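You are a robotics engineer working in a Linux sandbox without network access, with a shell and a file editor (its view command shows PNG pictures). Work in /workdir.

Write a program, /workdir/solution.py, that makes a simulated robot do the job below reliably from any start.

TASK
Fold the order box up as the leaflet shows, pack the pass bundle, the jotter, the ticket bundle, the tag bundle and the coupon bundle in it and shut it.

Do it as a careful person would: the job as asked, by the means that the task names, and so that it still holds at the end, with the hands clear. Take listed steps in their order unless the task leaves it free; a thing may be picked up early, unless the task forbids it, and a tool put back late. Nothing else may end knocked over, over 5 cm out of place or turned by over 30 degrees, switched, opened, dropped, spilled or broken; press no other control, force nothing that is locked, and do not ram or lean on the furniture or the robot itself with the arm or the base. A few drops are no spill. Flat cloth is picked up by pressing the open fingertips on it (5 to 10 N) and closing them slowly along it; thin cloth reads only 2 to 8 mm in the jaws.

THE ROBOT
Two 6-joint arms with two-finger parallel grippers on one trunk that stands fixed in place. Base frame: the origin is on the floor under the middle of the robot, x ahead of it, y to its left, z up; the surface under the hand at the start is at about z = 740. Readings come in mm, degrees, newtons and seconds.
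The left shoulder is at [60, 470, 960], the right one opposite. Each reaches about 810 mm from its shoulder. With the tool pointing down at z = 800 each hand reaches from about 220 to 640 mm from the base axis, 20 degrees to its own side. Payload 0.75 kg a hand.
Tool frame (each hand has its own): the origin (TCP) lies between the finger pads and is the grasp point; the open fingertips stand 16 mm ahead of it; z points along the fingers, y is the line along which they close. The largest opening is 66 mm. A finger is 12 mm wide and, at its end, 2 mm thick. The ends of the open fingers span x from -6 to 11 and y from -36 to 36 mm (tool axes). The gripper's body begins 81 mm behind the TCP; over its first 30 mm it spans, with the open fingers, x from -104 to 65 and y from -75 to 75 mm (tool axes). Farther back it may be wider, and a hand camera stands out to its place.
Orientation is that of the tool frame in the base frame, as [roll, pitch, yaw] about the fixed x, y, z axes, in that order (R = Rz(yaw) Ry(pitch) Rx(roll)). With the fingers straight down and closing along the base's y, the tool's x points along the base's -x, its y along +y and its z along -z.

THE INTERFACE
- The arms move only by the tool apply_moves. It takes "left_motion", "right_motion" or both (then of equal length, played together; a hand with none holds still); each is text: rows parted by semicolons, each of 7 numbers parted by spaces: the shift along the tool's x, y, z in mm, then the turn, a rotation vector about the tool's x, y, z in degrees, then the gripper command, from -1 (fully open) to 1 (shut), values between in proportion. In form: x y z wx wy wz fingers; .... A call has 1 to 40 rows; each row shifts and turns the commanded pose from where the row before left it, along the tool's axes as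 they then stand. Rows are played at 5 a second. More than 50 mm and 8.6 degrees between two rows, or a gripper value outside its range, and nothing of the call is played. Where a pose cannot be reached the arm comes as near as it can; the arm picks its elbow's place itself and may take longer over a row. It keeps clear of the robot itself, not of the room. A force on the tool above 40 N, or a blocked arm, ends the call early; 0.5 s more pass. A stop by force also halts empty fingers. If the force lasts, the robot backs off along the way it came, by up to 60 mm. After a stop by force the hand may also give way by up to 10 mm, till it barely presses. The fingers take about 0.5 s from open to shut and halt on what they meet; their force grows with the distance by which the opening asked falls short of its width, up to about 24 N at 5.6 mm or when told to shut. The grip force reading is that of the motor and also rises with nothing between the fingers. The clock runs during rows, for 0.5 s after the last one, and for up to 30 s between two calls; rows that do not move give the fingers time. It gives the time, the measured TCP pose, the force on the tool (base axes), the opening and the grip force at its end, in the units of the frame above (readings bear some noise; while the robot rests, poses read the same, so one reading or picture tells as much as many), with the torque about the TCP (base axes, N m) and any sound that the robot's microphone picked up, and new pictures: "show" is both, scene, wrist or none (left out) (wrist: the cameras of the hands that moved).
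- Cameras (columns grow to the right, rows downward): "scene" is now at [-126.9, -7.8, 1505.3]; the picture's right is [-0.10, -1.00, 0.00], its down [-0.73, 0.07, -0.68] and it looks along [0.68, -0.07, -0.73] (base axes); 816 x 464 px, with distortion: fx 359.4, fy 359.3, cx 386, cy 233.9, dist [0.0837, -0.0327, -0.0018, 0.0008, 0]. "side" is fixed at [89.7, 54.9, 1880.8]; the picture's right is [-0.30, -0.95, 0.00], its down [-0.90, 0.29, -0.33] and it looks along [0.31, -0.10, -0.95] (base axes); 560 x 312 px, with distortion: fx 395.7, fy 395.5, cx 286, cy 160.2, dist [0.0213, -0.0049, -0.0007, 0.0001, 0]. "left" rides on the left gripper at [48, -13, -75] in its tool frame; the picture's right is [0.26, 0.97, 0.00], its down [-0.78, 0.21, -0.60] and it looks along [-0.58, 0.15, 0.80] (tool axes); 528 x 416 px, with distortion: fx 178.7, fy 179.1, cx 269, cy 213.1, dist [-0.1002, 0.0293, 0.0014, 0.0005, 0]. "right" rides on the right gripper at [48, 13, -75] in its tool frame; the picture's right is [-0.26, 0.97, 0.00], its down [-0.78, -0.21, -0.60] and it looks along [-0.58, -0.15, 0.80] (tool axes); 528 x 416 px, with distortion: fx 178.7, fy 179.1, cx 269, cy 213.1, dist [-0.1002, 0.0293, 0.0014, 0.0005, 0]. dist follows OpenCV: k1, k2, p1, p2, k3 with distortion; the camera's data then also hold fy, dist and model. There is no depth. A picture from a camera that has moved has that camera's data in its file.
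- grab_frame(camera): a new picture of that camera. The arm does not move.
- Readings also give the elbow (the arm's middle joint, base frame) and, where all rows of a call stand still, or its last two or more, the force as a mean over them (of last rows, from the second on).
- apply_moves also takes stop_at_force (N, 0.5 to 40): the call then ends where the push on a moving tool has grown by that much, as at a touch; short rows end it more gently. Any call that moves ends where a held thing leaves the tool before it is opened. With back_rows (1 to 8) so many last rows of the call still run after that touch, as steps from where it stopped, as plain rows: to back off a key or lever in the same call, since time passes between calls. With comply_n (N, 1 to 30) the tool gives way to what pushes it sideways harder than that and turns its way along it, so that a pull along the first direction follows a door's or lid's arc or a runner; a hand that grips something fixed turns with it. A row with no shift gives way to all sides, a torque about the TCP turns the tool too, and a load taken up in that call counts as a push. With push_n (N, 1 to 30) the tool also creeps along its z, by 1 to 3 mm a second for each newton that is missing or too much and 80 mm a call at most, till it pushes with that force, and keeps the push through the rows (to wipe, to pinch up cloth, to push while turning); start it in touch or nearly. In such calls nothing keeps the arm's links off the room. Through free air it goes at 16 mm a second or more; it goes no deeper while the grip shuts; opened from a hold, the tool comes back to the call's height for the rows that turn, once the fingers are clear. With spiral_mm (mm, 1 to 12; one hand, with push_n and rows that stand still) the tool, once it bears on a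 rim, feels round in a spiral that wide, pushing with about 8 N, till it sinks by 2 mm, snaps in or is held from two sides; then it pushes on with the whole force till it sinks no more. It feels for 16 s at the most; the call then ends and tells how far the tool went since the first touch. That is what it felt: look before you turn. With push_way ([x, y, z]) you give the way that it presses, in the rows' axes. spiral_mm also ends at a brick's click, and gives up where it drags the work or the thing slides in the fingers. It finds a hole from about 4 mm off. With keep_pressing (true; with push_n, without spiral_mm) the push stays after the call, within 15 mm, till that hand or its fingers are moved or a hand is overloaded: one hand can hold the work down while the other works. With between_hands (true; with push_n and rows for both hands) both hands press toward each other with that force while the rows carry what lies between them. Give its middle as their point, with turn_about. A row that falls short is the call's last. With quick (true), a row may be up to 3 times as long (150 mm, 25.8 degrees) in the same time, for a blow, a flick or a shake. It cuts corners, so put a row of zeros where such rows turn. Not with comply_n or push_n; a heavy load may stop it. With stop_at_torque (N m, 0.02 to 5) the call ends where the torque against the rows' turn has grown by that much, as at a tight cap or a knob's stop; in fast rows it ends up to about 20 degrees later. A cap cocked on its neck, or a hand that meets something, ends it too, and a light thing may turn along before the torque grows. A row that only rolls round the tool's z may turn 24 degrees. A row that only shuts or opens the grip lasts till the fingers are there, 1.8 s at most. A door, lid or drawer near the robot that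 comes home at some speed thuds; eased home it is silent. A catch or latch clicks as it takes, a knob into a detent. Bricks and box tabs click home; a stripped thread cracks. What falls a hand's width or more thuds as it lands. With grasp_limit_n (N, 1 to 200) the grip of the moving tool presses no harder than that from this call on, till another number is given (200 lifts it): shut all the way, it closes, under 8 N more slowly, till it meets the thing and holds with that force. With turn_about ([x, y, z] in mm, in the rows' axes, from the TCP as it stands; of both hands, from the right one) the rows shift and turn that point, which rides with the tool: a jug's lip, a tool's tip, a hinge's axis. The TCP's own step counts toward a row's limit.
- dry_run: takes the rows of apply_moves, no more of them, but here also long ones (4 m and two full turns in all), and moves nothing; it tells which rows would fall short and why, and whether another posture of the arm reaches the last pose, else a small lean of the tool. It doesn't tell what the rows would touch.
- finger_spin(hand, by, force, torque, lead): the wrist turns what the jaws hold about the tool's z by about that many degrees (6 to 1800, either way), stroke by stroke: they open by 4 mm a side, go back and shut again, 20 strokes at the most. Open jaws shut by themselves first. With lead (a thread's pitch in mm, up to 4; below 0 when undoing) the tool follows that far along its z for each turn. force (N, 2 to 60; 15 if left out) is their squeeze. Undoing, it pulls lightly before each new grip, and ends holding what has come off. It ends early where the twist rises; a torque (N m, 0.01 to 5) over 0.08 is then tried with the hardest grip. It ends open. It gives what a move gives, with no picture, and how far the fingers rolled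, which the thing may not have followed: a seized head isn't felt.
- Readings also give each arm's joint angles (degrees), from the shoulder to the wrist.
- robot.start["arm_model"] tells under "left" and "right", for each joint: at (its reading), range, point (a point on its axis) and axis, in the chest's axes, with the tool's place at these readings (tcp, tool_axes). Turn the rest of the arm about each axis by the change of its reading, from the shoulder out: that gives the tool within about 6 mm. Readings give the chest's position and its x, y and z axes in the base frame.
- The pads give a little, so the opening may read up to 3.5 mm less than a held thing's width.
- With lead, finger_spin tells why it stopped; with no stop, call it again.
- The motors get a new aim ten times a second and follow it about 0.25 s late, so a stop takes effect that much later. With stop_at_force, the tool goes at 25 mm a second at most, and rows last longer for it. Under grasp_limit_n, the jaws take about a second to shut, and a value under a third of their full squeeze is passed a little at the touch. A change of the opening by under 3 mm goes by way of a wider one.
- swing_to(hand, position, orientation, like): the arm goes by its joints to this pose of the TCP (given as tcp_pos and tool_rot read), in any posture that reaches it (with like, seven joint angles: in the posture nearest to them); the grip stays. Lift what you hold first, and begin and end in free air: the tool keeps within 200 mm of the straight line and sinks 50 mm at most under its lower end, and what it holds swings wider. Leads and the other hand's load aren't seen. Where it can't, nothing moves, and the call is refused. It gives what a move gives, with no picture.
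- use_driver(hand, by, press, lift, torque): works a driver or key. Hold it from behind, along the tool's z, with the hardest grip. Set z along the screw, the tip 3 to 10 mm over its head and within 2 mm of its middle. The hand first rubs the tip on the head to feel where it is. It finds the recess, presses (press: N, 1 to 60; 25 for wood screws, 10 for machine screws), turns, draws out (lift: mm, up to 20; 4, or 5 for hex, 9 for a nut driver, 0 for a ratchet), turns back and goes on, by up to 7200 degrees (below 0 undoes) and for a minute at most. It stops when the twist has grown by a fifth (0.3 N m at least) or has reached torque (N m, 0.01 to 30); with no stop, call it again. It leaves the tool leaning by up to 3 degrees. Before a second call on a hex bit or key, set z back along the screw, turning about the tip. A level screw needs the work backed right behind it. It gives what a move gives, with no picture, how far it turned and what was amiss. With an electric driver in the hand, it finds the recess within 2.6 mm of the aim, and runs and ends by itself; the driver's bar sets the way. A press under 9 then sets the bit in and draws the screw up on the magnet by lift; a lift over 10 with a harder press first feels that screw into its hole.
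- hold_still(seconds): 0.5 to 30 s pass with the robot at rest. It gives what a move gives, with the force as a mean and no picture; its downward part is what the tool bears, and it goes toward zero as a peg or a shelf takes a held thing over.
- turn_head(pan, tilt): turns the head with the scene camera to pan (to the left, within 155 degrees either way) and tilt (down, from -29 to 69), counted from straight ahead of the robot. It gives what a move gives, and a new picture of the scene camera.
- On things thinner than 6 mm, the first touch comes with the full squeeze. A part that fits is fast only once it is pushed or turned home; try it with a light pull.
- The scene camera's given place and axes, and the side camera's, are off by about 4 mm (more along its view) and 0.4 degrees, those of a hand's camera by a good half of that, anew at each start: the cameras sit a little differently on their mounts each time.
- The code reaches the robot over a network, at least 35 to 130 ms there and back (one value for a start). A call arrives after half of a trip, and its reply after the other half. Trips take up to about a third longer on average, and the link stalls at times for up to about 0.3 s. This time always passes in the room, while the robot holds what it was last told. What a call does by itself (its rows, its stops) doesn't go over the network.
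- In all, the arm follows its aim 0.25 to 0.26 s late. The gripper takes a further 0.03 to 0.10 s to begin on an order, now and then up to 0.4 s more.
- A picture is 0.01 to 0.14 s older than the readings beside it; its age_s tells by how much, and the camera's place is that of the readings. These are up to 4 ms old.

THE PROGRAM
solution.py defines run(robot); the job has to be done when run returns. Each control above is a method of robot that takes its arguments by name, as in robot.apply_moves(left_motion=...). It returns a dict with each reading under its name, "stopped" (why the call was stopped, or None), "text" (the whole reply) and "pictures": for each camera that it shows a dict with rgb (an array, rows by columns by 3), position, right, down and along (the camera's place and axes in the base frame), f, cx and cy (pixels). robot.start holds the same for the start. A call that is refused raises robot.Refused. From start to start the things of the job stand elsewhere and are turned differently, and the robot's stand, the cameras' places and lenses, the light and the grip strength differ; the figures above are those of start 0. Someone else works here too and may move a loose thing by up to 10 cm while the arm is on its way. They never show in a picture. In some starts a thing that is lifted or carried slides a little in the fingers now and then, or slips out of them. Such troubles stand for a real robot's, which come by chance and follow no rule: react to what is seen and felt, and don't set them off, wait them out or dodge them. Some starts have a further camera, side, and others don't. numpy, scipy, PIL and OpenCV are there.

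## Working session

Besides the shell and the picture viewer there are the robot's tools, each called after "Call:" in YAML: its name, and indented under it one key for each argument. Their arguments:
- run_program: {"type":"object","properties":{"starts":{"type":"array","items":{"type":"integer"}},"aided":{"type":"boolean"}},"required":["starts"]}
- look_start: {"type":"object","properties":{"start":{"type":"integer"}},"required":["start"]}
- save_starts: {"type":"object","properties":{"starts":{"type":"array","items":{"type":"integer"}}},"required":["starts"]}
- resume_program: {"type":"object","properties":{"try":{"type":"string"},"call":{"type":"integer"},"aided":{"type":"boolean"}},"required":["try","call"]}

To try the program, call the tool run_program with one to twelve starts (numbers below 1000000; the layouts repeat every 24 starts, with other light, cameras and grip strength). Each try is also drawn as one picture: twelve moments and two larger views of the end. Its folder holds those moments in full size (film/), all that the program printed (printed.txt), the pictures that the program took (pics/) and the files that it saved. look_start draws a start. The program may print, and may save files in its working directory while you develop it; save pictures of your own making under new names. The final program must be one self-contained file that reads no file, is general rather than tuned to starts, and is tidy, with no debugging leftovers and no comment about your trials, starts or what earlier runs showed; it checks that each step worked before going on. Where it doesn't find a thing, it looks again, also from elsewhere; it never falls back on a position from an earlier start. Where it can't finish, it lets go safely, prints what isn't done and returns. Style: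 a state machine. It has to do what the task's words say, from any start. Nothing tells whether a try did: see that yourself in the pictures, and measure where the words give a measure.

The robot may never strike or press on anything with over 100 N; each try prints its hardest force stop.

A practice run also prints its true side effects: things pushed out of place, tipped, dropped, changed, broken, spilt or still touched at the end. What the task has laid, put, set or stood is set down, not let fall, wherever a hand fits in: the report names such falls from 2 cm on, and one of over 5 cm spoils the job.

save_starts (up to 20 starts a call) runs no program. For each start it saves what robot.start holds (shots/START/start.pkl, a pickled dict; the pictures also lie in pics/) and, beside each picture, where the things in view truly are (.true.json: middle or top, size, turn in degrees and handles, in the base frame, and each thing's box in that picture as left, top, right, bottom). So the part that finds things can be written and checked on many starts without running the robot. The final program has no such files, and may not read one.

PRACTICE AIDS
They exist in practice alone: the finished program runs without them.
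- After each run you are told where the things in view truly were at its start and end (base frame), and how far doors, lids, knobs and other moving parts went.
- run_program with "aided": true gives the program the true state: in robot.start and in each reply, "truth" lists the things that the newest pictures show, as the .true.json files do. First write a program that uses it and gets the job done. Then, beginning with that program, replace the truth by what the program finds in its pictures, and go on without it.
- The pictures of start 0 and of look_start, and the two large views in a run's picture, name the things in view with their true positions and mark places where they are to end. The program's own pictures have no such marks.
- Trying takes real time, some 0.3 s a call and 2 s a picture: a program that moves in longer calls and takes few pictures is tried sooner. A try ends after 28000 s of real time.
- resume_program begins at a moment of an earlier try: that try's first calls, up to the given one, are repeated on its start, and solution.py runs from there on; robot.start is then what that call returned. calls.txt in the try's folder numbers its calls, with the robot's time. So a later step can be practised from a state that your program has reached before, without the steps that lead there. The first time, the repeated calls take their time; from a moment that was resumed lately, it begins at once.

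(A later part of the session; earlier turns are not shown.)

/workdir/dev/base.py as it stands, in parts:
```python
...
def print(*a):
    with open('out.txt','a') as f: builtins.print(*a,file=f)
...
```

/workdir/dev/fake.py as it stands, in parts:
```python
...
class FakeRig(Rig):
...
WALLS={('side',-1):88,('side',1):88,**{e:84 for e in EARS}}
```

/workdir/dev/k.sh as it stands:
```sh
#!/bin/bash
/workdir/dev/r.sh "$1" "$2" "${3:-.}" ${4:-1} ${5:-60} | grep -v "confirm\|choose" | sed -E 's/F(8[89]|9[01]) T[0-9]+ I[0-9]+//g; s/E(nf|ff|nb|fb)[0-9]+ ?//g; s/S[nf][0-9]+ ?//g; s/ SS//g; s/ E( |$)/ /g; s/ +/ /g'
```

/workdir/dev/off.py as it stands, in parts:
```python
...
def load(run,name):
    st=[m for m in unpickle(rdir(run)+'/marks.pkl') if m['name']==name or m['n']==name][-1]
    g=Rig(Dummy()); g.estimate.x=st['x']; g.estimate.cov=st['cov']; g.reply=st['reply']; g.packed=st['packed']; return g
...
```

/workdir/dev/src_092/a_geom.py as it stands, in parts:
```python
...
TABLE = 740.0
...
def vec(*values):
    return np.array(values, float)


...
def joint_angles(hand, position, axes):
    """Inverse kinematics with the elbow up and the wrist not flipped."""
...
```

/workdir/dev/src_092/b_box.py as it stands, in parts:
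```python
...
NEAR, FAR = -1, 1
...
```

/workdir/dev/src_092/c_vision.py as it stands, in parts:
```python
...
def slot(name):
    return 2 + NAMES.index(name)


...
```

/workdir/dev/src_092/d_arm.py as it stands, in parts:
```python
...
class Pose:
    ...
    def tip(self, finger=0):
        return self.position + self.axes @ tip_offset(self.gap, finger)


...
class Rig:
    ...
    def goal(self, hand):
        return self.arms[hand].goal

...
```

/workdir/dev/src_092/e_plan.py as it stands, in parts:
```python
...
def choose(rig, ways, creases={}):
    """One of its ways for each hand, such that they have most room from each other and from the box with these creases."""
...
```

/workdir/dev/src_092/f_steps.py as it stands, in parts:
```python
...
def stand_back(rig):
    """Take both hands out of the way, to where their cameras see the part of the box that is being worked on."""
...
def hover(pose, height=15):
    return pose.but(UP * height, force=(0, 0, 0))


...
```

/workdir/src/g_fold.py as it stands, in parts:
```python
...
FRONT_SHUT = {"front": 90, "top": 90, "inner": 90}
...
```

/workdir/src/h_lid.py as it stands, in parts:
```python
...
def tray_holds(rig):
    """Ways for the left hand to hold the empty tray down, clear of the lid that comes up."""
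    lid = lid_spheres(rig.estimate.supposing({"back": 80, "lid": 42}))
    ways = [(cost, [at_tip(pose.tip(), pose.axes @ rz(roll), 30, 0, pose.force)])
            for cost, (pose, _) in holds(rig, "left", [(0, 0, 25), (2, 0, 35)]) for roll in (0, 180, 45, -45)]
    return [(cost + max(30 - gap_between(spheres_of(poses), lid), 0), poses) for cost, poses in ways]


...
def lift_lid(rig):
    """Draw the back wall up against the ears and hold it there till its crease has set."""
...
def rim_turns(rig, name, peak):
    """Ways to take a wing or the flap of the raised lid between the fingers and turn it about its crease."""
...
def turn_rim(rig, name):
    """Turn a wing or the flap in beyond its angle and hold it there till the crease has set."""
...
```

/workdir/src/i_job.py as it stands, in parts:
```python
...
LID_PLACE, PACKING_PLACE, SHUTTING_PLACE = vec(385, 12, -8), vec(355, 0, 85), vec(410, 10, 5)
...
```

```bash
cd /workdir && cat src/a_geom* && python3 - <<'E'
import pickle
for s in (106,112):
    L=pickle.load(open(f'runs/105_start{s}/log.pkl','rb'))
    print(type(L),len(L))
    for e in L[-40:]:
        if isinstance(e,dict): print({k:(v if k!='pictures' else 0) for k,v in e.items() if k in('n','right_joint angles','stopped')})
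        else: print(str(e)[:300])
    break
E
grep -n "out of reach" runs/105*/out.txt | cut -c1-330 | head -20
```

```text
import re
from collections import Counter, namedtuple
from itertools import product

import cv2
import numpy as np
from scipy.fft import irfft2, next_fast_len, rfft2
from scipy.ndimage import map_coordinates
from scipy.spatial.distance import cdist
from scipy.spatial.transform import Rotation

# ---------------------------------------------------------------- geometry
# Lengths are in mm, angles in degrees, forces in newtons.

HANDS = ("left", "right")
TABLE = 740.0
RAD = np.pi / 180


def vec(*values):
    return np.array(values, float)


def unit(v):
    return v / (np.linalg.norm(v, axis=-1, keepdims=True) + 1e-12)


def turn(rotvec):
    """Rotation matrix of a rotation vector."""
    return cv2.Rodrigues(np.asarray(rotvec, float) * RAD)[0]


def rotvec(matrix):
    return Rotation.from_matrix(matrix).as_rotvec() / RAD


def rx(angle):
    return turn([angle, 0, 0])


def ry(angle):
    return turn([0, angle, 0])


def rz(angle):
    return turn([0, 0, angle])


def wrap(angle, period=360):
    return (angle + period / 2) % period - period / 2


UP = vec(0, 0, 1)
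DOWN = ry(180)

# -------------------------------------------------------------- kinematics

SHOULDER = {"left": vec(60, 470, 960), "right": vec(60, -470, 960)}
UPPER_ARM, FOREARM, HAND, ELBOW_OFFSET = 305.94, 300.0, 199.7, 11.31
FINGER_TIP = 16.0
WIDEST = 66.0


def chain(hand, q):
    """TCP, tool axes, and a point on each joint's axis with its direction."""
    shoulder = SHOULDER[hand]
    waist = rz(q[0])
    elbow = shoulder + waist @ ry(q[1] + ELBOW_OFFSET)[:, 2] * UPPER_ARM
    fore = waist @ ry(q[1] + q[2])
    wrist = elbow + fore[:, 2] * FOREARM
    rolled = fore @ rz(q[3])
    tool = rolled @ ry(q[4]) @ rz(q[5])
    points = np.array([shoulder, shoulder, elbow, wrist, wrist, wrist])
    axes = np.array([UP, waist[:, 1], waist[:, 1], fore[:, 2], rolled[:, 1], tool[:, 2]])
    return wrist + tool[:, 2] * HAND, tool, points, axes


def joint_angles(hand, position, axes):
    """Inverse kinematics with the elbow up and the wrist not flipped."""
    d = position - axes[:, 2] * HAND - SHOULDER[hand]
    span = min(np.linalg.norm(d), UPPER_ARM + FOREARM - 0.2)
    waist = np.arctan2(d[1], d[0]) / RAD
    lean = np.arctan2(np.hypot(d[0], d[1]), d[2])
    lean -= np.arccos((UPPER_ARM**2 + span**2 - FOREARM**2) / (2 * UPPER_ARM * span))
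    bend = np.pi - np.arccos((UPPER_ARM**2 + FOREARM**2 - span**2) / (2 * UPPER_ARM * FOREARM))
    m = (rz(waist) @ ry((lean + bend) / RAD)).T @ axes
    wrist = vec(np.arctan2(m[1, 2], m[0, 2]), np.arccos(np.clip(m[2, 2], -1, 1)),
                np.arctan2(m[2, 1], -m[2, 0])) / RAD
    return np.r_[waist, lean / RAD - ELBOW_OFFSET, bend / RAD + ELBOW_OFFSET, wrist]


def reach_margin(hand, position, axes):
    """How far (roughly in degrees) a pose lies inside the arm's limits."""
    q = joint_angles(hand, position, axes)
    span = np.linalg.norm(position - axes[:, 2] * HAND - SHOULDER[hand])
    return min((604 - span) / 3, 70 - q[1], q[1] + 104, 178 - q[2], 126 - q[4], q[4] - 5,
               175 - abs(q[3]), 175 - abs(q[5]))


def read_pose(reply, hand):
    axes = Rotation.from_euler("xyz", reply[hand + "_tool_rot"], degrees=True).as_matrix()
    return np.array(reply[hand + "_tcp_pos"], float), axes


<class 'dict'> 30
runs/105_start106/out.txt:168:341 t648 l tip [-18.5  33.4 140.6] err [-16.9   7.5 111.3] 53.9 F [-4.7  4.   0.8] gap 30.2 0.1  ['right hand out of reach, approached as far as the arm can: row 17 (row 17: joint 6 at its end (1 is at the shoulder); short by 9.0 mm and 0.0 degrees)']
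runs/105_start106/out.txt:169:341 t648 r tip [-138.6 -263.3  197. ] err [-0.9 -0.9 33.5] 1.1 F [ 0.8 -0.3  0.8] gap 51.8 0.1  ['right hand out of reach, approached as far as the arm can: row 17 (row 17: joint 6 at its end (1 is at the shoulder); short by 9.0 mm and 0.0 degrees)']
runs/105_start106/out.txt:170:  TROUBLE 341 work out of reach
runs/105_start112/out.txt:179:361 t657 l tip [-17.8  34.  142.2] err [-16.2   8.1 112.9] 53.4 F [-5.2  4.1 -0.3] gap 29.6 0.1  ['right hand out of reach, approached as far as the arm can: row 17 (row 17: joint 6 at its end (1 is at the shoulder); short by 8.0 mm and 0.0 degrees)']
runs/105_start112/out.txt:180:361 t657 r tip [-138.  -262.8  198.6] err [-0.4  0.2 35.7] 0.3 F [1.2 0.8 2.3] gap 52.3 0.1  ['right hand out of reach, approached as far as the arm can: row 17 (row 17: joint 6 at its end (1 is at the shoulder); short by 8.0 mm and 0.0 degrees)']
runs/105_start112/out.txt:181:  TROUBLE 361 work out of reach
runs/105_start112/out.txt:184:374 t679 l tip [ 0.2 26.2 63.2] err [ 0.2  1.2 33.5] 0.2 F [ 1.3 -1.8  1.1] gap 29.6 0.0  ['right hand out of reach, approached as far as the arm can: row 27 (row 27: joint 6 at its end (1 is at the shoulder); short by 8.0 mm and 0.0 degrees)']
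runs/105_start112/out.txt:185:374 t679 r tip [-137.6 -263.   198.5] err [-0.  -0.1 35.5] 0.3 F [ 1.6 -0.1  1.9] gap 52.3 0.1  ['right hand out of reach, approached as far as the arm can: row 27 (row 27: joint 6 at its end (1 is at the shoulder); short by 8.0 mm and 0.0 degrees)']
runs/105_start112/out.txt:186:  TROUBLE 374 work out of reachTraceback (most recent call last):
  File "<stdin>", line 5, in <module>
KeyError: slice(-40, None, None)
```

```bash
cd /workdir && cat > dev/t34.py <<'E'
exec(open('/workdir/dev/fake.py').read())
import itertools
say=lambda *a: print(*a,end=' ') if a[0]=='  choose' else None
for place,A in (((390,11,-3.4),{'back':39,'lid':3,'flap':3}),((390,11,-3.4),{'back':38,'lid':9,'flap':13})):
    g=FakeRig(place,{**WALLS,**FRONT_SHUT,**A}); g.focus=-100
    stand_back(g)
    w=choose(g, {"right": rim_turns(g, ('wing',NEAR), 150), "left": tray_holds(g)})
    print()
    for p in [g.goal('right'),hover(w['right'][0],10),*w['right'][:3],w['right'][-5]]: print(p.tip()-vec(0,0,TABLE),joint_angles('right',p.position,p.axes))
    turn_rim(g,('wing',NEAR)); print(g.worst)
E
python3 dev/t34.py; python3 - <<'E'
import pickle
L=pickle.load(open('/workdir/runs/105_start106/log.pkl','rb'))
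print(list(L.keys()))
E
grep -n '"range"\|range' start0/*.json 2>/dev/null | head; python3 - <<'E'
import pickle,glob
f=sorted(glob.glob('/workdir/shots/*/start.pkl'))[0]
s=pickle.load(open(f,'rb'))
for j in s['arm_model']['right']['joints'] if 'joints' in s['arm_model']['right'] else []: print(j['at'],j['range'])
E
```

```text
  choose 80 144 
[ 291.7 -163.4  169.5] [ 63.8   1.5 118.9 -27.7  48.   71.6]
[ 237.  -243.7  162.6] [ 44.7 -27.9 164.4 124.7  12.8 117.6]
[ 237.  -243.7  152.6] [ 44.7 -24.8 165.4 137.2  15.5 104.7]
[ 255.6 -213.7  124.7] [ 47.7  -7.9 161.  160.9  25.6  82.2]
[ 255.6 -213.7  124.7] [ 47.7  -7.9 161.  160.9  25.6  82.2]
[ 311.7 -145.6  174. ] [42.2 17.5 94.3 19.9 74.4 -2.3]
  choose 80 144    TIGHT right -0.6 [ 257.3 -186.1  885.5] [ 58.2 -11.6 148.7 -66.9   4.4 -45.9] turn_rim
-0.6415612980261018
  choose 80 95 
[ 291.  -279.   249.9] [ 31.9 -25.2 128.8  13.6  54.6 -32.7]
[ 230.7 -230.5  170.3] [  69.2  -26.6  161.6 -100.9   19.8   -1.8]
[ 230.7 -230.5  160.3] [  69.2  -23.8  162.6 -110.8   20.8    8.7]
[ 256.1 -206.   132.4] [  63.9   -8.4  158.7 -141.4   25.2   37.1]
[ 256.1 -206.   132.4] [  63.9   -8.4  158.7 -141.4   25.2   37.1]
[ 312.3 -134.8  176.4] [44.5 28.4 77.9 16.8 92.1  3.6]
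  choose 80 95 14.786053654977234
['stopped', 'text', 't', 'left_tcp_pos', 'left_tool_rot', 'left_wrist_force', 'left_torque', 'left_finger_gap', 'left_grip_force', 'left_joint angles', 'left_elbow', 'right_tcp_pos', 'right_tool_rot', 'right_wrist_force', 'right_torque', 'right_finger_gap', 'right_grip_force', 'right_joint angles', 'right_elbow', 'chest position', 'chest axes', 'head pan, tilt', 'truth', 'n', 'cams', 'call', 'x', 'outcomes', 'goal', 'cmd']
```

```bash
cd /workdir && nproc && cat > dev/t35.py <<'E'
exec(open('/workdir/dev/fake.py').read())
import itertools,io,contextlib
from multiprocessing import Pool
say=lambda *a: None
def one(args):
    place,A=args
    g=FakeRig(vec(*place),{**WALLS,**FRONT_SHUT,**A}); g.focus=-100
    out=[]
    for name in (('wing',NEAR),('wing',FAR),'flap'):
        g.worst=99
        try:
            with contextlib.redirect_stdout(io.StringIO()):
                g.outcomes=[{}]; stand_back(g); turn_rim(g,name); g.estimate.x[slot(name)]=90; stand_back(g)
            out.append(g.worst)
        except Trouble as t: out.append(-99)
    return out
if __name__=='__main__':
  with Pool(4) as P:
    for A in ({'back':38.5,'lid':4,'flap':3},{'back':38,'lid':9,'flap':13}):
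        ds=[(0,0,0),(5,-1,4.6),*itertools.product((-14,14),(-16,16),(-5,5))]
        R=P.map(one,[(LID_PLACE+d,A) for d in ds])
        print(A)
        for d,r in zip(ds,R): print(' ',d,vec(*r))
E
time python3 dev/t35.py; sed -n 1,200p src/b_box* | grep -n "wing\|WING" | head -20
```

```text
2
{'back': 38.5, 'lid': 4, 'flap': 3}
  (0, 0, 0) [12.6 11.8 15.4]
  (5, -1, 4.6) [ 0.1 11.2 16.9]
  (-14, -16, -5) [12.5 19.7 17. ]
  (-14, -16, 5) [-3.2 10.9 20.1]
  (-14, 16, -5) [18.  14.2 12.6]
  (-14, 16, 5) [ 5.9 14.1 15.6]
  (14, -16, -5) [13.2 11.9 15.3]
  (14, -16, 5) [-2.5  9.3 18.7]
  (14, 16, -5) [15.3 12.4 10.6]
  (14, 16, 5) [-0.3  5.7 13.9]
{'back': 38, 'lid': 9, 'flap': 13}
  (0, 0, 0) [16.   6.2  9. ]
  (5, -1, 4.6) [14.8  7.2 10.7]
  (-14, -16, -5) [19.1 13.6 10.6]
  (-14, -16, 5) [11.9  6.  14.1]
  (-14, 16, -5) [24.8 13.4 15.6]
  (-14, 16, 5) [9.2 9.6 9.2]
  (14, -16, -5) [19.2 11.5  8.8]
  (14, -16, 5) [ 8.7  5.6 12.6]
  (14, 16, -5) [22.7  6.  13.7]
  (14, 16, 5) [13.5  7.3 16.7]
8:LID_Y, WING_X, WING_END, FLAP_Y, FLAP_END = -142.6, 91.8, 135.2, -315.7, -359.0
43:        "lid": Panel("back", (0, LID_Y), (0, -1), both((WING_X, LID_Y), (WING_X, FLAP_Y))),
48:    wing = [(WING_X, -145), (113.8, -161.2), (127.3, -179.7), (WING_END, -197),
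49:            (WING_END, -293.4), (WING_X, -309.7)]
52:        panels["wing", s] = Panel("lid", (s * WING_X, 0), (s, 0), [(s * x, y) for x, y in wing])
64:    """For each panel the axes and origin that carry its flat drawing into the room."""
real	0m12.480s
user	0m24.413s
sys	0m0.103s
```

```bash
cd /workdir && cat > dev/t36.py <<'E'
exec(open('/workdir/dev/t35.py').read().split("if __name__")[0])
def two(args):
    place,A=args
    out=one(args)
    g=FakeRig(vec(*place),{**WALLS,**FRONT_SHUT,'flap':15})
    try:
        with contextlib.redirect_stdout(io.StringIO()):
            lift_lid(g); stand_back(g)
        out.append(g.worst)
    except Trouble as t: out.append(-99)
    return out
if __name__=='__main__':
  with Pool(2) as P:
    for LP in ((385,12,-12),(385,25,-12),(385,12,-15)):
      for A in ({'back':38.5,'lid':3,'flap':3},{'back':35,'lid':2,'flap':3}):
        ds=[(0,0,0),(3,-3,4.6),*itertools.product((-14,14),(-16,16),(-5,5))]
        R=np.array(P.map(two,[(vec(*LP)+d,A) for d in ds]))
        print(LP,A,'centre',R[0],'typ',R[1],'min',R.min(0))
E
time python3 dev/t36.py; grep -h "MARK raise the back wall" runs/105*/out.txt | cut -c1-90
```

```text
(385, 12, -12) {'back': 38.5, 'lid': 3, 'flap': 3} centre [13.5 13.2 15.7 17.4] typ [10.7 11.8 17.3 16.4] min [ 5.5 10.  11.3  9.7]
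(385, 12, -12) {'back': 35, 'lid': 2, 'flap': 3} centre [ 8.9 19.8 23.  17.4] typ [ 5.4 12.  24.4 16.4] min [-5.   9.8 19.   9.7]
(385, 25, -12) {'back': 38.5, 'lid': 3, 'flap': 3} centre [15.7 11.1 13.9 14.3] typ [12.9  9.8 15.5 13.4] min [ 5.1  8.1 11.4  8.9]
(385, 25, -12) {'back': 35, 'lid': 2, 'flap': 3} centre [ 9.6 17.8 21.3 14.3] typ [ 2.1 10.1 22.7 13.4] min [-3.6  9.3 17.2  8.9]
(385, 12, -15) {'back': 38.5, 'lid': 3, 'flap': 3} centre [16.  17.3 15.  18.1] typ [11.7 10.5 16.4 17.2] min [ 4.3  9.6 10.7  9.6]
(385, 12, -15) {'back': 35, 'lid': 2, 'flap': 3} centre [ 4.9 24.5 22.4 18.1] typ [-3.6 16.8 23.6 17.2] min [-3.6 10.3 18.5  9.6]
== MARK raise the back wall call 340 t 642.4 (390 11 -3.4) F90 T90 I90 B39 L3 P3 Sn90 Sf90
== MARK raise the back wall call 370 t 668.5 (392 16 -3.1) F90 T90 I90 B40 L5 P4 Sn91 Sf91
== MARK raise the back wall call 360 t 651.5 (388 16 -3.1) F90 T90 I90 B39 L3 P3 Sn91 Sf92
== MARK raise the back wall call 326 t 603.8 (380 16 -4.4) F90 T90 I90 B40 L6 P3 Sn91 Sf91
== MARK raise the back wall call 374 t 654.4 (389 14 -3.4) F90 T90 I90 B38 L5 P2 Sn91 Sf91
== MARK raise the back wall call 310 t 574.7 (392 14 -3.1) F90 T90 I90 B39 L6 P2 Sn92 Sf91
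== MARK raise the back wall call 322 t 615.3 (388 12 -2.8) F90 T90 I90 B38 L5 P3 Sn91 Sf92
== MARK raise the back wall call 348 t 651.5 (386 10 -4.3) F90 T90 I90 B39 L3 P3 Sn89 Sf88
real	0m47.276s
user	1m18.375s
sys	0m0.098s
```

```bash
cd /workdir && grep -n -B6 -A6 "TROUBLE" runs/105_start11[03-7]/out.txt | sed -E 's/F(8[89]|9[01]) T[0-9]+ I[0-9]+//g; s/E(nf|ff|nb|fb)[0-9]+ ?//g; s/S[nf][0-9]+ ?//g; s/runs.105_start//' | cut -c1-260
```

```text
110/out.txt-225-  down [-0.5  1.5 -1.3]
110/out.txt-226-  see pass bundle left [343.9  43.7 174.8] 0.92 rival 0.74 [0.26, 0.92] off [-3.4 -5.1] 1 z3 tilt 0
110/out.txt-227-== MARK pack the pass bundle call 458 t 851.5 (358 -2 84.8)  B34 L10 P55 Wn89 Wf85 || (354 -2 84)  B36 Wn88 Wf86 
110/out.txt-228-  transfer jotter left 11
110/out.txt-229-  see jotter left [571. 394. 118.] 0.62 rival 0.23 [0.62, 0.25] off [ 4.9 -6.4] 5 z0 tilt 0
110/out.txt-230-  touch 15.6 [-10.6, 2.1, 30.2]
110/out.txt:231:  TROUBLE 462 work a finger came down on something beside the jotter
110/out.txt-232-  fit [88.2] [510] (359 2 84.6)  B34 L10 P55 Wn89 Wf85 || (354 -2 84)  B36 L6 P55 Wn88 Wf86 
110/out.txt-233-  see jotter scene [569. 388. 116.] 0.75 rival 0.20 [0.75, 0.73] off [3. 2.] 3 z0 tilt 0
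110/out.txt-234-  see ticket bundle scene [ 326. -430. -172.] 0.69 rival 0.19 [0.69, 0.18] off [-8.8 -4.8] 0 z0 tilt 0
110/out.txt-235-  see tag bundle scene [ 446. -432.    6.] 0.82 rival 0.28 [0.82, 0.3] off [8.5 4.1] 0 z0 tilt 0
110/out.txt-236-  see coupon bundle scene [ 631. -242.  112.] 0.72 rival 0.37 [0.72, 0.18] off [ 4.1 -8.3] -1 z0 tilt 0
110/out.txt-237-  transfer jotter left 11
--
113/out.txt-91-  fit [93.6] [497] (390 7 2.0) || (390 12 3) Efb-38
113/out.txt-92-== MARK turn in ear 4 call 190 t 368.2 (390 7 2.0) || (390 12 3) Efb-38
113/out.txt-93-  choose {'left': 20}
113/out.txt-94-  confirm 1.00 [0.1 0.3 0.1]
113/out.txt-95-  pinch top [-0.1 -1.9 -0.6] tq 0.91
113/out.txt-96-  pinched [-0.1 -5.  -0.2] 62.3 4.8
113/out.txt:97:  TROUBLE 194 work the inner fingertip slid onto the inner wall
113/out.txt-98-  fit [94.6] [516] (390 4 2.2) || (390 9 3) Efb-38
113/out.txt-99-  choose {'left': 20}
113/out.txt-100-  confirm 1.00 [0.  0.3 0. ]
113/out.txt-101-  pinch top [ 0.8  0.5 -0. ] tq -0.62
113/out.txt-102-  pinched [ 0.6 -0.5  0.3] 61.7 6.6
113/out.txt-103-  tipped 57.7 5.3
--
113/out.txt-190-  reseat [-1.1  0.5  1.2] [1.7, -3.7, 23.5]
113/out.txt-191-   PROBE left 395 || (356 5 85)  B36 
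113/out.txt-192-  fit [96.2] [743] (357 -0 84.6)  B32 L11 P54 Wn89 Wf88 || (356 5 85)  B36 Wn89 
113/out.txt-193-  transfer pass bundle left 11
113/out.txt-194-  see pass bundle left [367. 340. -24.] 0.78 rival 0.25 [0.78, 0.37] off [ 6.9 -3.6] -1 z0 tilt 0
113/out.txt-195-403 t773 l tip [339.8  19.4  16.2] err [-0.  -2.  17.3] 2.4 F [-0.3  1.1  5.3] gap 65.4 0.0 stopped in row 10 (left hand): the force on the tool passed its limit  
113/out.txt:196:  TROUBLE 403 work stopped in row 10 (left hand): the force on the tool passed its limit at 52 N (the readings are from after the stop); the commanded pose is now the measured one
113/out.txt-197-  fit [96.] [738] (356 -0 84.6)  B32 L11 P54 Wn89 Wf88 || (356 5 85)  B36 L6 Wn89 Wf89 
113/out.txt-198-  see pass bundle scene [343. 393. -24.] 0.66 rival 0.24 [0.66, 0.46] off [  6.2 -10.5] -3 z0 tilt 0
113/out.txt-199-  see jotter scene [580. 314.  20.] 0.70 rival 0.13 [0.7, 0.49] off [-1.9 -4.6] -2 z0 tilt 0
113/out.txt-200-  see ticket bundle scene [ 248. -615.  -98.] 0.74 rival 0.18 [0.74, 0.2] off [ 3.6 -6.7] -3 z0 tilt 0
113/out.txt-201-  see tag bundle scene [ 325. -498. -162.] 0.77 rival 0.25 [0.77, 0.07] off [5.3 3.5] 0 z0 tilt 0
113/out.txt-202-  see coupon bundle scene [ 511. -470.  170.] 0.72 rival 0.36 [0.72, 0.21] off [3.9 6.8] 0 z0 tilt 0
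--
113/out.txt-210-  see pass bundle left [341.2  41.1  -5.4] 0.90 rival 0.75 [0.13, 0.9] off [ 3.6 -5.7] -1 z3 tilt 0
113/out.txt-211-== MARK pack the pass bundle call 432 t 820.8 (356 -0 84.6)  B32 L11 P54 Wn89 Wf88 || (356 5 85)  B36 L6 Wn89 Wf89 
113/out.txt-212-  transfer jotter left 10
113/out.txt-213-  see jotter left [585. 311.  22.] 0.69 rival 0.15 [0.69, 0.17] off [ 1.6 -9.3] 0 z0 tilt 0
113/out.txt-214-  touch 1.2 [-6.3, 1.6, 13.5]
113/out.txt-215-438 t836 l tip [246.4 -57.6  35.3] err [ 67.9 -56.4   2.8] 6.7 F [2.5 5.2 0.7] gap 41.5 0.0 stopped in row 14 (left hand): the held thing left the tool; the comma 
113/out.txt:216:  TROUBLE 438 work stopped in row 14 (left hand): the held thing left the tool; the commanded pose is now the measured one
113/out.txt-217-  fit [95.6] [726] (357 -0 84.6)  B32 L11 P54 Wn89 Wf88 || (356 5 85)  B36 L6 P55 Wn89 Wf89 
113/out.txt-218-  see jotter scene [343.  42.  -4.] 0.71 rival 0.78 [0.7, 0.71] off [-204.3 -182.8] -20 z0 tilt 0
113/out.txt-219-  see ticket bundle scene [ 248. -615.  -98.] 0.75 rival 0.17 [0.75, 0.17] off [ 3.6 -6.7] -3 z0 tilt 0
113/out.txt-220-  see tag bundle scene [ 325. -497. -162.] 0.77 rival 0.25 [0.77, 0.08] off [5.  2.6] 0 z0 tilt 0
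113/out.txt-221-  see coupon bundle scene [ 511. -470.  170.] 0.72 rival 0.36 [0.72, 0.2] off [3.9 6.8] 0 z0 tilt 0
113/out.txt-222-  see jotter left [492. 272.  20.] 0.69 rival 0.12 [0.69, 0.25] off [ 2.3 -2.7] 4 z0 tilt 0
--
114/out.txt-18-  see tag bundle scene [ 514. -493.  -82.] 0.81 rival 0.29 [0.81, 0.35] off [-3.5  5.4] 2 z0 tilt 0
114/out.txt-19-  see coupon bundle scene [ 674. -372. -110.] 0.71 rival 0.35 [0.71, 0.16] off [-6.  -1.2] 1 z0 tilt 0
114/out.txt-20-  park pass bundle [310.  340.  -27.5] 8
114/out.txt-21-  transfer pass bundle left 11
114/out.txt-22-  see pass bundle left [320. 215.  28.] 0.82 rival 0.19 [0.82, 0.42] off [0.9 1.8] 0 z0 tilt 0
114/out.txt-23-44 t73 l tip [-156.   228.9   14.7] err [ 5.4 -2.4 15.7] 1.6 F [-1.6  2.   5.4] gap 65.9 0.0 stopped in row 10 (left hand): the force on the tool passed its limit  
114/out.txt:24:  TROUBLE 44 clear stopped in row 10 (left hand): the force on the tool passed its limit at 40 N (the readings are from after the stop); the commanded pose is now the measured one
114/out.txt-25-  fit [96.5] [469] (390 -59 -20.6)  || (388 -62 -21) 
114/out.txt-26-  see pass bundle scene [375. 197.  30.] 0.69 rival 0.25 [0.69, 0.43] off [-0.4  5. ] -2 z0 tilt 0
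114/out.txt-27-  see jotter scene [513. 335. 142.] 0.72 rival 0.15 [0.72, 0.36] off [4.  4.6] 1 z0 tilt 0
114/out.txt-28-  see ticket bundle scene [ 309. -461. -184.] 0.68 rival 0.19 [0.68, 0.19] off [-3.7 -5.2] -1 z0 tilt 0
114/out.txt-29-  see tag bundle scene [ 514. -493.  -82.] 0.81 rival 0.29 [0.81, 0.35] off [-3.5  5.4] 2 z0 tilt 0
114/out.txt-30-  see coupon bundle scene [ 674. -372. -110.] 0.72 rival 0.35 [0.72, 0.19] off [-6.  -1.2] 1 z0 tilt 0
--
114/out.txt-179-  card the flap 1.8 33.1 [-0.1  0.8  1.1]
114/out.txt-180-   PROBE lid lifted 366 || (389 11 -4)  B90 L12 P-21 
114/out.txt-181-  lifted [-2.2  0.3 -0.2] [-6.4, -6.9, -4.4] 2.0
114/out.txt-182-  fit [94.5 94.5 94.3 61.1 67. ] [636, 636, 634, -129, 11] (389 14 -3.4)  B38 L5 P2 || (389 10 -4)  B90 L12 P3 
114/out.txt-183-== MARK raise the back wall call 374 t 654.4 (389 14 -3.4)  B38 L5 P2 || (389 10 -4)  B90 L12 P3 
114/out.txt-184-  choose 75 140
114/out.txt:185:  TROUBLE 374 work a pose is out of the right hand's reach
114/out.txt-186-  fit [89.6] [481] (390 15 -3.4)  B38 L5 P2 || (389 10 -4)  B38 L4 P3 
114/out.txt-187-  choose {'left': 20}
114/out.txt-188-  confirm 0.98 [1.6 0.1 0.2]
114/out.txt-189-  drag grip 8.5 32.9
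114/out.txt-190-   PROBE gripped 388 || (389 12 -4)  
114/out.txt-191-   PROBE dragged 390 || (386 8 -8)  
--
117/out.txt-26-  down [-1.6  0.4 -0.9]
117/out.txt-27-  see jotter left [ 449.   360.  -193.8] 0.72 rival 0.16 [0.72, 0.13] off [-0.4  1.9] -1 z0 tilt 0
117/out.txt-28-  park tag bundle [ 490.  -430.     5.3] 15
117/out.txt-29-  transfer tag bundle right 12
117/out.txt-30-  see tag bundle right [ 283. -346. -140.] 0.80 rival 0.22 [0.8, 0.09] off [-0.1  1.4] 0 z0 tilt 0
117/out.txt-31-  touch -0.6 [-1.7, -0.9, 18.8]
117/out.txt:32:  TROUBLE 59 clear the fingers did not close on the tag bundle
117/out.txt-33-  fit [96.3] [487] (432 57 -28.4)  || (432 58 -28) 
117/out.txt-34-  see pass bundle scene [316. 318.  22.] 0.68 rival 0.26 [0.68, 0.41] off [-0.4 -6.3] 0 z0 tilt 0
117/out.txt-35-  see jotter scene [448. 355. 166.] 0.71 rival 0.15 [0.71, 0.38] off [-0.6  7. ] -1 z0 tilt 0
117/out.txt-36-  see ticket bundle scene [ 357. -447.  172.] 0.70 rival 0.17 [0.7, 0.18] off [ 1.4 -2.8] 0 z0 tilt 0
117/out.txt-37-  see tag bundle scene [ 252. -421. -130.] 0.78 rival 0.25 [0.78, 0.07] off [-0.  -1.4] 3 z0 tilt 0
117/out.txt-38-  see coupon bundle scene [ 650. -446.  -26.] 0.70 rival 0.35 [0.7, 0.18] off [-1.8 -0.9] 0 z0 tilt 0
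```

```bash
cd /workdir && cat src/g_fold*
```

```text
# ------------------------------------------------------------------ folding

FULL_GRIP = 200
CREASE = 0.004                      # N m per degree
SET_FROM, SET_SHARE = 12, 0.55      # a crease keeps this share of what it is bent beyond that angle
HELD_SHARE = 0.64                   # and this share where it is held for a while
BASE_SPOTS = {hand: [(0, 0, 55 * s), (1, -20, 70 * s), (2, 0, 110 * s)] for hand, s in SIDE_OF.items()}

# The free edge of a flat panel: the hand that pinches it, where along it, how far from the crease,
# how hard, and how hard the inner fingertip then presses down so as not to slide.
Edge = namedtuple("Edge", "hand along width squeeze press")
EDGES = {("side", NEAR): Edge("right", -55, 51.1, 12, 19), ("side", FAR): Edge("left", 60, 51.1, 11, 30),
         "top": Edge("left", 0, 55.9, 7.5, 19), "flap": Edge("right", 0, 43.3, 12, 19)}

# The angle at which a folded panel is to come to rest, and the least that will do.
Fold = namedtuple("Fold", "aim least")
FOLDS = {("side", NEAR): Fold(90, 86), ("side", FAR): Fold(90, 86), "top": Fold(76, 55),
         ("wing", NEAR): Fold(92, 72), ("wing", FAR): Fold(92, 72), "flap": Fold(55, 42)}
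EARS = [("ear", side, end) for end in (FRONT, BACK) for side in (NEAR, FAR)]
UPRIGHT = 82
FRONT_SHUT = {"front": 90, "top": 90, "inner": 90}
FRONT_SPRUNG = [dict(zip(FRONT_SHUT, angles)) for angles in ((50, 66, 48), (50, 33, 72), (45, 70, 5), (25, 60, 5))]


def hinge_frame(rig, name, along):
    """A point on the crease, and the directions outward, along the crease and up off the parent."""
    panel = PANELS[name]
    axes, origin = rig.estimate.frames()[panel.parent]
    axis = axes @ panel.axis
    return origin + axes @ (panel.hinge + abs(panel.axis) * along), np.cross(axes[:, 2], axis), axis, axes[:, 2]


def raised(rig, name):
    """How far the panel's free end stands up from its parent."""
    return rig.estimate.angle(name) + (rig.estimate.angle("inner") if name == "top" else 0)


def edge_is_up(rig, name):
    """Whether to try a fingertip under the panel's edge; the more often it has been pinched, the less will do."""
    return raised(rig, name) > max(12 - 3 * rig.pinches, 3)


def overbend(rig, name):
    """How far to bend a crease for it to spring back to its aim; further than last time if that fell a little short."""
    aim, start = FOLDS[name].aim, raised(rig, name)
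    peak = SET_FROM + aim / HELD_SHARE
    return min(rig.peaks.get(name, peak) + (aim - start) / HELD_SHARE, 170) if start > 0.8 * aim else peak


def check_card(rig, hand, what):
    say("  card", what, rig.reply[hand + "_finger_gap"], rig.reply[hand + "_grip_force"], rig.shortfall(hand) @ box_axes(rig))
    if rig.reply[hand + "_finger_gap"] < 0.8:
        raise Trouble("the fingers do not hold " + what)


def holds(rig, hand, spots, drag=(0, 0, 0), force=23):
    """Ways to press the open fingertips on the flat card at one of the spots (cost, x, y)."""
    ways = []
    for (cost, x, y), lean, swivel in product(spots, (10, 20, 30, 38), (0, -20, 20, -40, 40)):
        point = box_point(rig, x, y, CARD)
        pose = resting_on(point, leaning(heading(hand, point) + swivel, lean), 56, force)
        ways.append((cost + abs(lean - 20) / 5 + abs(swivel) / 15, [pose, pose.but(force=pose.force + drag)]))
    return ways


def pinches(rig, name):
    """Ways to stand one fingertip behind the crease, pinch the flat panel's edge with the other and tip it up."""
    edge = EDGES[name]
    inset = 6.0 if edge.width > 50 else 8.0
    span = edge.width + inset
    hinge, out, axis, _ = hinge_frame(rig, name, edge.along)

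    def way(flip, pitch):
        foot = hinge - out * inset + UP * (CARD / 2 + 5 * abs(np.sin(pitch * RAD)))

        def pose(tilt, gap, force=0, height=0):
            axes = turn(axis * tilt) @ pointing(out * flip, out * pitch)
            return at_tip(foot + UP * height, axes, min(gap, WIDEST), -flip, (0, 0, -force))
        level = -2.6 / span / RAD + (rig.heel if name == "top" else 0)
        return [pose(level, span + 5, 19), pose(level, span - 7, 19).but(out * 3),
                pose(level - 1, span + 5, 19), pose(level - 1, span - 7, 19).but(out * 3),
                pose(36, span - 7, edge.press).but(out * 1.5), pose(36, span + 7, 5), pose(36, span + 7, 0, 20)]

    return [(abs(pitch) / 3, way(flip, pitch)) for flip in (1, -1) for pitch in (0, 8, -8, 16, -16)]


def pinch_up(rig, name):
    """Bend a flat panel up far enough to get a fingertip under its edge."""
    hand = EDGES[name].hand
    _, out, axis, _ = hinge_frame(rig, name, 0)
    ways = choose(rig, {hand: pinches(rig, name)})
    take_places(rig, ways)
    say("  pinch", name, rig.shortfall(hand) @ box_axes(rig), "tq %.2f" % (rig.reply[hand + "_torque"] @ axis))
    _, pinch, lower, lower_pinch, tip, *leaving = ways[hand]
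    outer_tip_floats = rig.reply[hand + "_torque"] @ axis < -0.2
    if outer_tip_floats and name != "top":
        rig.move({hand: [lower]})
        pinch = lower_pinch
    rig.move({hand: [pinch.but(gap=pinch.gap - 8)]}, wait=2, grasp_limit_n=EDGES[name].squeeze)
    say("  pinched", rig.shortfall(hand) @ box_axes(rig), rig.reply[hand + "_finger_gap"], rig.reply[hand + "_grip_force"])
    if name == "top" and rig.shortfall(hand) @ out < -4.5:
        rig.heel += 1
        raise Trouble("the inner fingertip slid onto the inner wall")
    rig.outcomes = [{name: 10}]
    rig.pinches += 1
    rig.move({hand: [tip.but(gap=tip.gap - 8)]})
    say("  tipped", rig.reply[hand + "_finger_gap"], rig.reply[hand + "_grip_force"])
    probe(rig, (hand,), "tipped")
    rig.move({hand: leaving}, grasp_limit_n=FULL_GRIP)


def sweeps(rig, name, peak, overlap=11):
    """Ways to carry a raised panel over with the pad of the outer finger."""
    edge = EDGES[name]
    hinge, out, axis, up = hinge_frame(rig, name, edge.along)
    start = raised(rig, name)

    def way(flip, pitch):
        axes = pointing(out * flip, out * pitch)
        poses = []
        for angle in np.linspace(start, peak, 2 + int((peak - start) / 9)):
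            radial, inward = (turn(axis * angle) @ v for v in (out, up))
            strain = angle - max(start, SET_SHARE * (angle - SET_FROM))
            force = inward * 1000 * CREASE * strain / (edge.width - overlap / 2)
            force -= radial * np.interp(angle, (50, 90), (4, 0))
            point = hinge - inward * CARD / 2
            point += radial * edge.width - up * overlap if angle < 90 else radial * (edge.width - overlap)
            point[2] = max(point[2], TABLE + 1.5 + 5 * abs(axes[2, 0]))
            poses.append(at_tip(point, axes, WIDEST, flip, force))
        return [poses[0].but(out * 6, force=(0, 0, 0))] + poses

    return [(abs(pitch) / 4, way(flip, pitch)) for flip in (1, -1) for pitch in (0, 10, -10, 20, -20, 30, -30)]


def fold_over(rig, name):
    """Fold a raised panel over beyond its angle and hold it there till the crease has set."""
    hand, holder = EDGES[name].hand, OTHER[EDGES[name].hand]
    start, aim, peak = raised(rig, name), FOLDS[name].aim, overbend(rig, name)
    outward = hinge_frame(rig, name, 0)[1]
    ways = choose(rig, {hand: sweeps(rig, name, peak), holder: holds(rig, holder, BASE_SPOTS[holder], 3 * outward)})
    poses = ways[hand]
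    take_places(rig, ways)
    ears = {ear: -14 for ear in EARS if PANELS[ear].parent == name}
    rig.outcomes = [{name: angle, **ears} for angle in (aim, aim / 2, 5)]
    if name == "top":
        rig.outcomes.append({"top": 4, "inner": aim})
    rig.peaks[name], rig.pinches = peak, 0
    rig.move({hand: poses[1:], holder: ways[holder][1:]}, speed=8)
    for wait in (3, 3, 25):
        say("  fold", name, round(peak), "short", rig.shortfall(hand) @ box_axes(rig))
        rig.trim(hand, 1)
        rig.move({hand: poses[-1:]}, wait=wait)
    say("  at peak", rig.shortfall(hand) @ box_axes(rig), rig.reply[hand + "_wrist_force"])
    probe(rig, (hand,), "peak")
    rig.arms[hand].trim[:] = 0
    back = int(len(poses) * max(aim - 25 - start, 0) / (peak - start))
    rig.move({hand: [pose.but(force=(0, 0, 0)) for pose in poses[back:][::-1]], holder: ways[holder][:1]}, speed=10)
    let_go(rig, holder)


def ear_start(rig, name):
    """Where to grip an ear: folding the side wall leaves it splayed by up to 35 degrees."""
    return rig.estimate.angle(name) if rig.estimate.angle(name) > 10 else -17


def ear_turns(rig, name, radius=36):
    """Ways to take an ear between the fingers from above and turn it about its crease."""
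    _, side, end = name
    box = box_axes(rig)
    start = ear_start(rig, name)
    hinge = box_point(rig, side * (SIDE_X + 1), end * EAR_Y, 22)

    def way(flip, pitch, lean, peak):
        def pose(angle, gap):
            turned = box @ rz(side * end * angle)
            axes = ry(-lean) @ turned @ pointing((flip, 0, 0), (pitch, 0, 0))
            return at_tip(hinge + turned @ vec(0, end * radius, 0), axes, gap)
        first = pose(start, 44)
        return [hover(first, 42), first, *[pose(angle, 0) for angle in np.linspace(start, peak, 20)],
                pose(110, 0), pose(84, 0), pose(84, 24)]

    return [(abs(pitch) / 3 + lean + (148 - peak), way(flip, pitch, lean, peak))
            for flip in (1, -1) for pitch in (0, 10, -10) for lean in (0, 3, 6) for peak in (148, 142)]


def turn_ear(rig, name):
    """Turn an ear in beyond its angle and hold it there till the crease has set.

    An ear is hard to see against the card behind it, so the fingers' opening tells where it is.
    """
    def expect(angle):
        rig.outcomes = [{name: angle, side: rig.estimate.angle(side)}]

    hand, side = "left" if name[2] == FRONT else "right", PANELS[name].parent
    holder = OTHER[hand]
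    ways = choose(rig, {hand: ear_turns(rig, name), holder: holds(rig, holder, BASE_SPOTS[holder])})
    _, first, grip, *turning, back, upright, opened = ways[hand]
    take_places(rig, ways, {hand: 3})
    expect((ear_start(rig, name) + 70) % 150 - 25)
    rig.move({hand: [first, grip]}, speed=5, wait=2)
    check_card(rig, hand, "the ear")
    expect(20)
    rig.move({hand: turning}, spin=7, wait=25)
    check_card(rig, hand, "the ear")
    expect(83)
    rig.peaks[name] = 145
    rig.move({hand: [back, upright]}, spin=7)
    release(rig, hand, opened, hover(opened, 45))
    let_go(rig, holder)


def front_lifts(rig, x=55, peak=58, depth=22):
    """Ways to take the upright inner wall between the fingers and lift the front wall by it."""
    box, (axes, origin) = box_axes(rig), rig.estimate.frames()["inner"]
    hinge = box_point(rig, x, WALL_Y, CARD / 2)
    foot = (origin + axes @ vec(x, INNER_Y - 4, 0) - hinge) @ box
    front = rig.estimate.angle("front")
    bend = rig.estimate.angle("top") + rig.estimate.angle("inner")

    def way(flip, pitch, last):
        def pose(angle, gap):
            slope = np.interp(angle, (front, peak), (front + bend, last))
            point = rx(angle - front) @ foot + rx(slope) @ vec(0, INNER_END - INNER_Y + 4 - depth, 0)
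            return at_tip(hinge + box @ point, box @ rx(slope - 90) @ pointing((0, flip, 0), (0, pitch, 0)), gap)
        return [pose(front, 40), *[pose(angle, 0) for angle in np.linspace(front, peak, 7)],
                pose(peak / 2, 0), pose(peak / 2, 36)]

    return [(abs(pitch) / 3 + (120 - last) / 3, way(flip, pitch, last))
            for flip in (1, -1) for pitch in (0, 10, 20) for last in (120, 110, 100)]


def lift_front(rig):
    """Bend the front wall up far enough to get a fingertip under it."""
    ways = choose(rig, {"left": front_lifts(rig), "right": holds(rig, "right", [(0, -25, -10), (4, -25, -25)])})
    poses = ways["left"]
    take_places(rig, ways, {"left": 35})
    creases = {name: rig.estimate.angle(name) for name in ("top", "inner")}
    rig.outcomes = [{"front": angle, **creases} for angle in (27, 5)]
    rig.move({"left": poses[1:2]}, wait=2)
    check_card(rig, "left", "the inner wall")
    rig.move({"left": poses[2:-2]}, speed=8, wait=15)
    probe(rig, ("right",), "lifted")
    rig.move({"left": poses[-2:-1]}, speed=8)
    release(rig, "left", poses[-1], hover(poses[-1], 40))
    let_go(rig, "right")


def front_rolls(rig, x=30):
    """Ways to push the front wall upright, turn the inner wall down, squeeze both together and let go.

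    The places (y, z) are those of the inner fingertip.
    """
    box = box_axes(rig)

    def way(flip, pitch):
        def pose(y, z, tilt, gap, push=0, down=0):
            axes = box @ rx(-tilt) @ pointing((0, flip, 0), (0, pitch, 0))
            return at_tip(box_point(rig, x, y, z), axes, gap, -flip, box @ vec(0, -push, -down))
        return [pose(170, 48, 50, 44), pose(145, 50, 50, 44, 1), pose(125, 57, 50, 44, 2), pose(108, 63, 50, 44, 3),
                pose(87, 69, 50, 44, 4), pose(64, 72, 50, 44, 5), pose(55, 62, 37, 47, 4), pose(52, 51, 24, 45, 3, 3),
                pose(55, 39, 12, 39, 3, 4), pose(61, 29, 3, 32, 2, 4), pose(68, 23, 0, 25, 2, 3), pose(88, 21, 0, 0, 1, 1),
                pose(68, 11, 0, 25, 2, 2), pose(88, 10, 0, 0, 1, 1), pose(61, 14, 0, 56)]

    return [(abs(pitch - 10) / 3, way(flip, pitch)) for flip in (1, -1) for pitch in (0, 10, 20)]


def press_top(rig, holding, x=-70):
    """While the left hand holds the doubled front wall lightly, go round it with the right and press the tabs home from above."""
    point = box_point(rig, x, WALL_Y - 5, WALL_HEIGHT + CARD + 1) - rig.shortfall("left") * (1, 1, 0)
    start, corner = hover(rig.goal("right"), 70), box_point(rig, x - 15, -45, 0)[:2]

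    def way(lean, pitch, swivel):
        press = resting_on(point, box_axes(rig) @ ry(-pitch) @ leaning(90, lean) @ rz(swivel), 0, 8)
        return [start, *transit("right", start, hover(press), [corner]), press]

    presses = [(abs(lean - 20) / 4 + abs(swivel) / 10, way(lean, pitch, swivel))
               for lean, pitch, swivel in product((10, 20, 30), (0, 10, 20), (0, 20, -20))]
    *route, press = choose(rig, {"left": [(0, [holding])], "right": presses}, FRONT_SHUT)["right"]
    let_go(rig, "right")
    rig.move({"right": route}, speed=20)
    rig.trim("right")
    rig.move({"right": [hover(press, 0), press]}, speed=4)
    rig.move({"right": [press.but(force=(0, 0, -force)) for force in range(10, 27, 2)]})
    for force in (26, 28, 30, 30):
        if rig.clicks < 2:
            rig.move({"right": [press.but(force=(0, 0, -force))]}, wait=8)
    probe(rig, ("right",), "seat")
    rig.move({"left": [holding.but(gap=24, force=(0, 0, 0))]}, wait=2, grasp_limit_n=FULL_GRIP)
    rig.move({"right": [press.but(force=(0, 0, -26))]}, wait=35)
    say("  pressed", rig.reply["right_wrist_force"], rig.shortfall("right"))
    probe(rig, ("right",), "held")
    rig.move({"right": [press, *route[::-1]]}, speed=20)


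def lock_front(rig):
    """Raise the front wall over the ears, turn the inner wall down behind them and squeeze till its tabs click home."""
    ways = choose(rig, {"left": front_rolls(rig), "right": holds(rig, "right", [(0, 10, -45), (2, 0, -55)])}, FRONT_SHUT)
    _, *roll, high_open, high, low_open, low, free = ways["left"]
    take_places(rig, ways)
    if rig.estimate.angle("front") < UPRIGHT:
        rig.clicks = 0
    caught = {name: 90 for name in (("side", NEAR), ("side", FAR), *EARS[:2])}
    rig.outcomes = [{**FRONT_SHUT, **caught}, *FRONT_SPRUNG]
    rig.move({"left": roll[:5]}, speed=7)
    probe(rig, ("right",), "risen")
    rig.move({"left": roll[5:]}, speed=5)
    probe(rig, ("right",), "rolled")
    draws = 0
    for opened, squeeze in [(high_open, high)] + [(low_open, low)] * 9:
        rig.move({"left": [opened, squeeze]}, speed=3, wait=5, grasp_limit_n=FULL_GRIP)
        gap = rig.reply["left_finger_gap"]
        say("  squeezed", gap, rig.reply["left_grip_force"], rig.shortfall("left") @ box_axes(rig), rig.clicks)
        if gap > 33:
            break
        if gap < 11:
            draws += 1
            draw = squeeze.but(-4 * UP, force=squeeze.force - 6 * UP)
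            rig.move({"left": [draw]}, wait=2, grasp_limit_n=7)
            if rig.clicks >= 2 or draws == 2:
                press_top(rig, draw)
                break
            rig.move({"left": [draw.but(gap=13)]}, wait=2, grasp_limit_n=FULL_GRIP)
    say("  clicks", rig.clicks)
    let_go(rig, "right")
    release(rig, "left", free, hover(free, 60))
```

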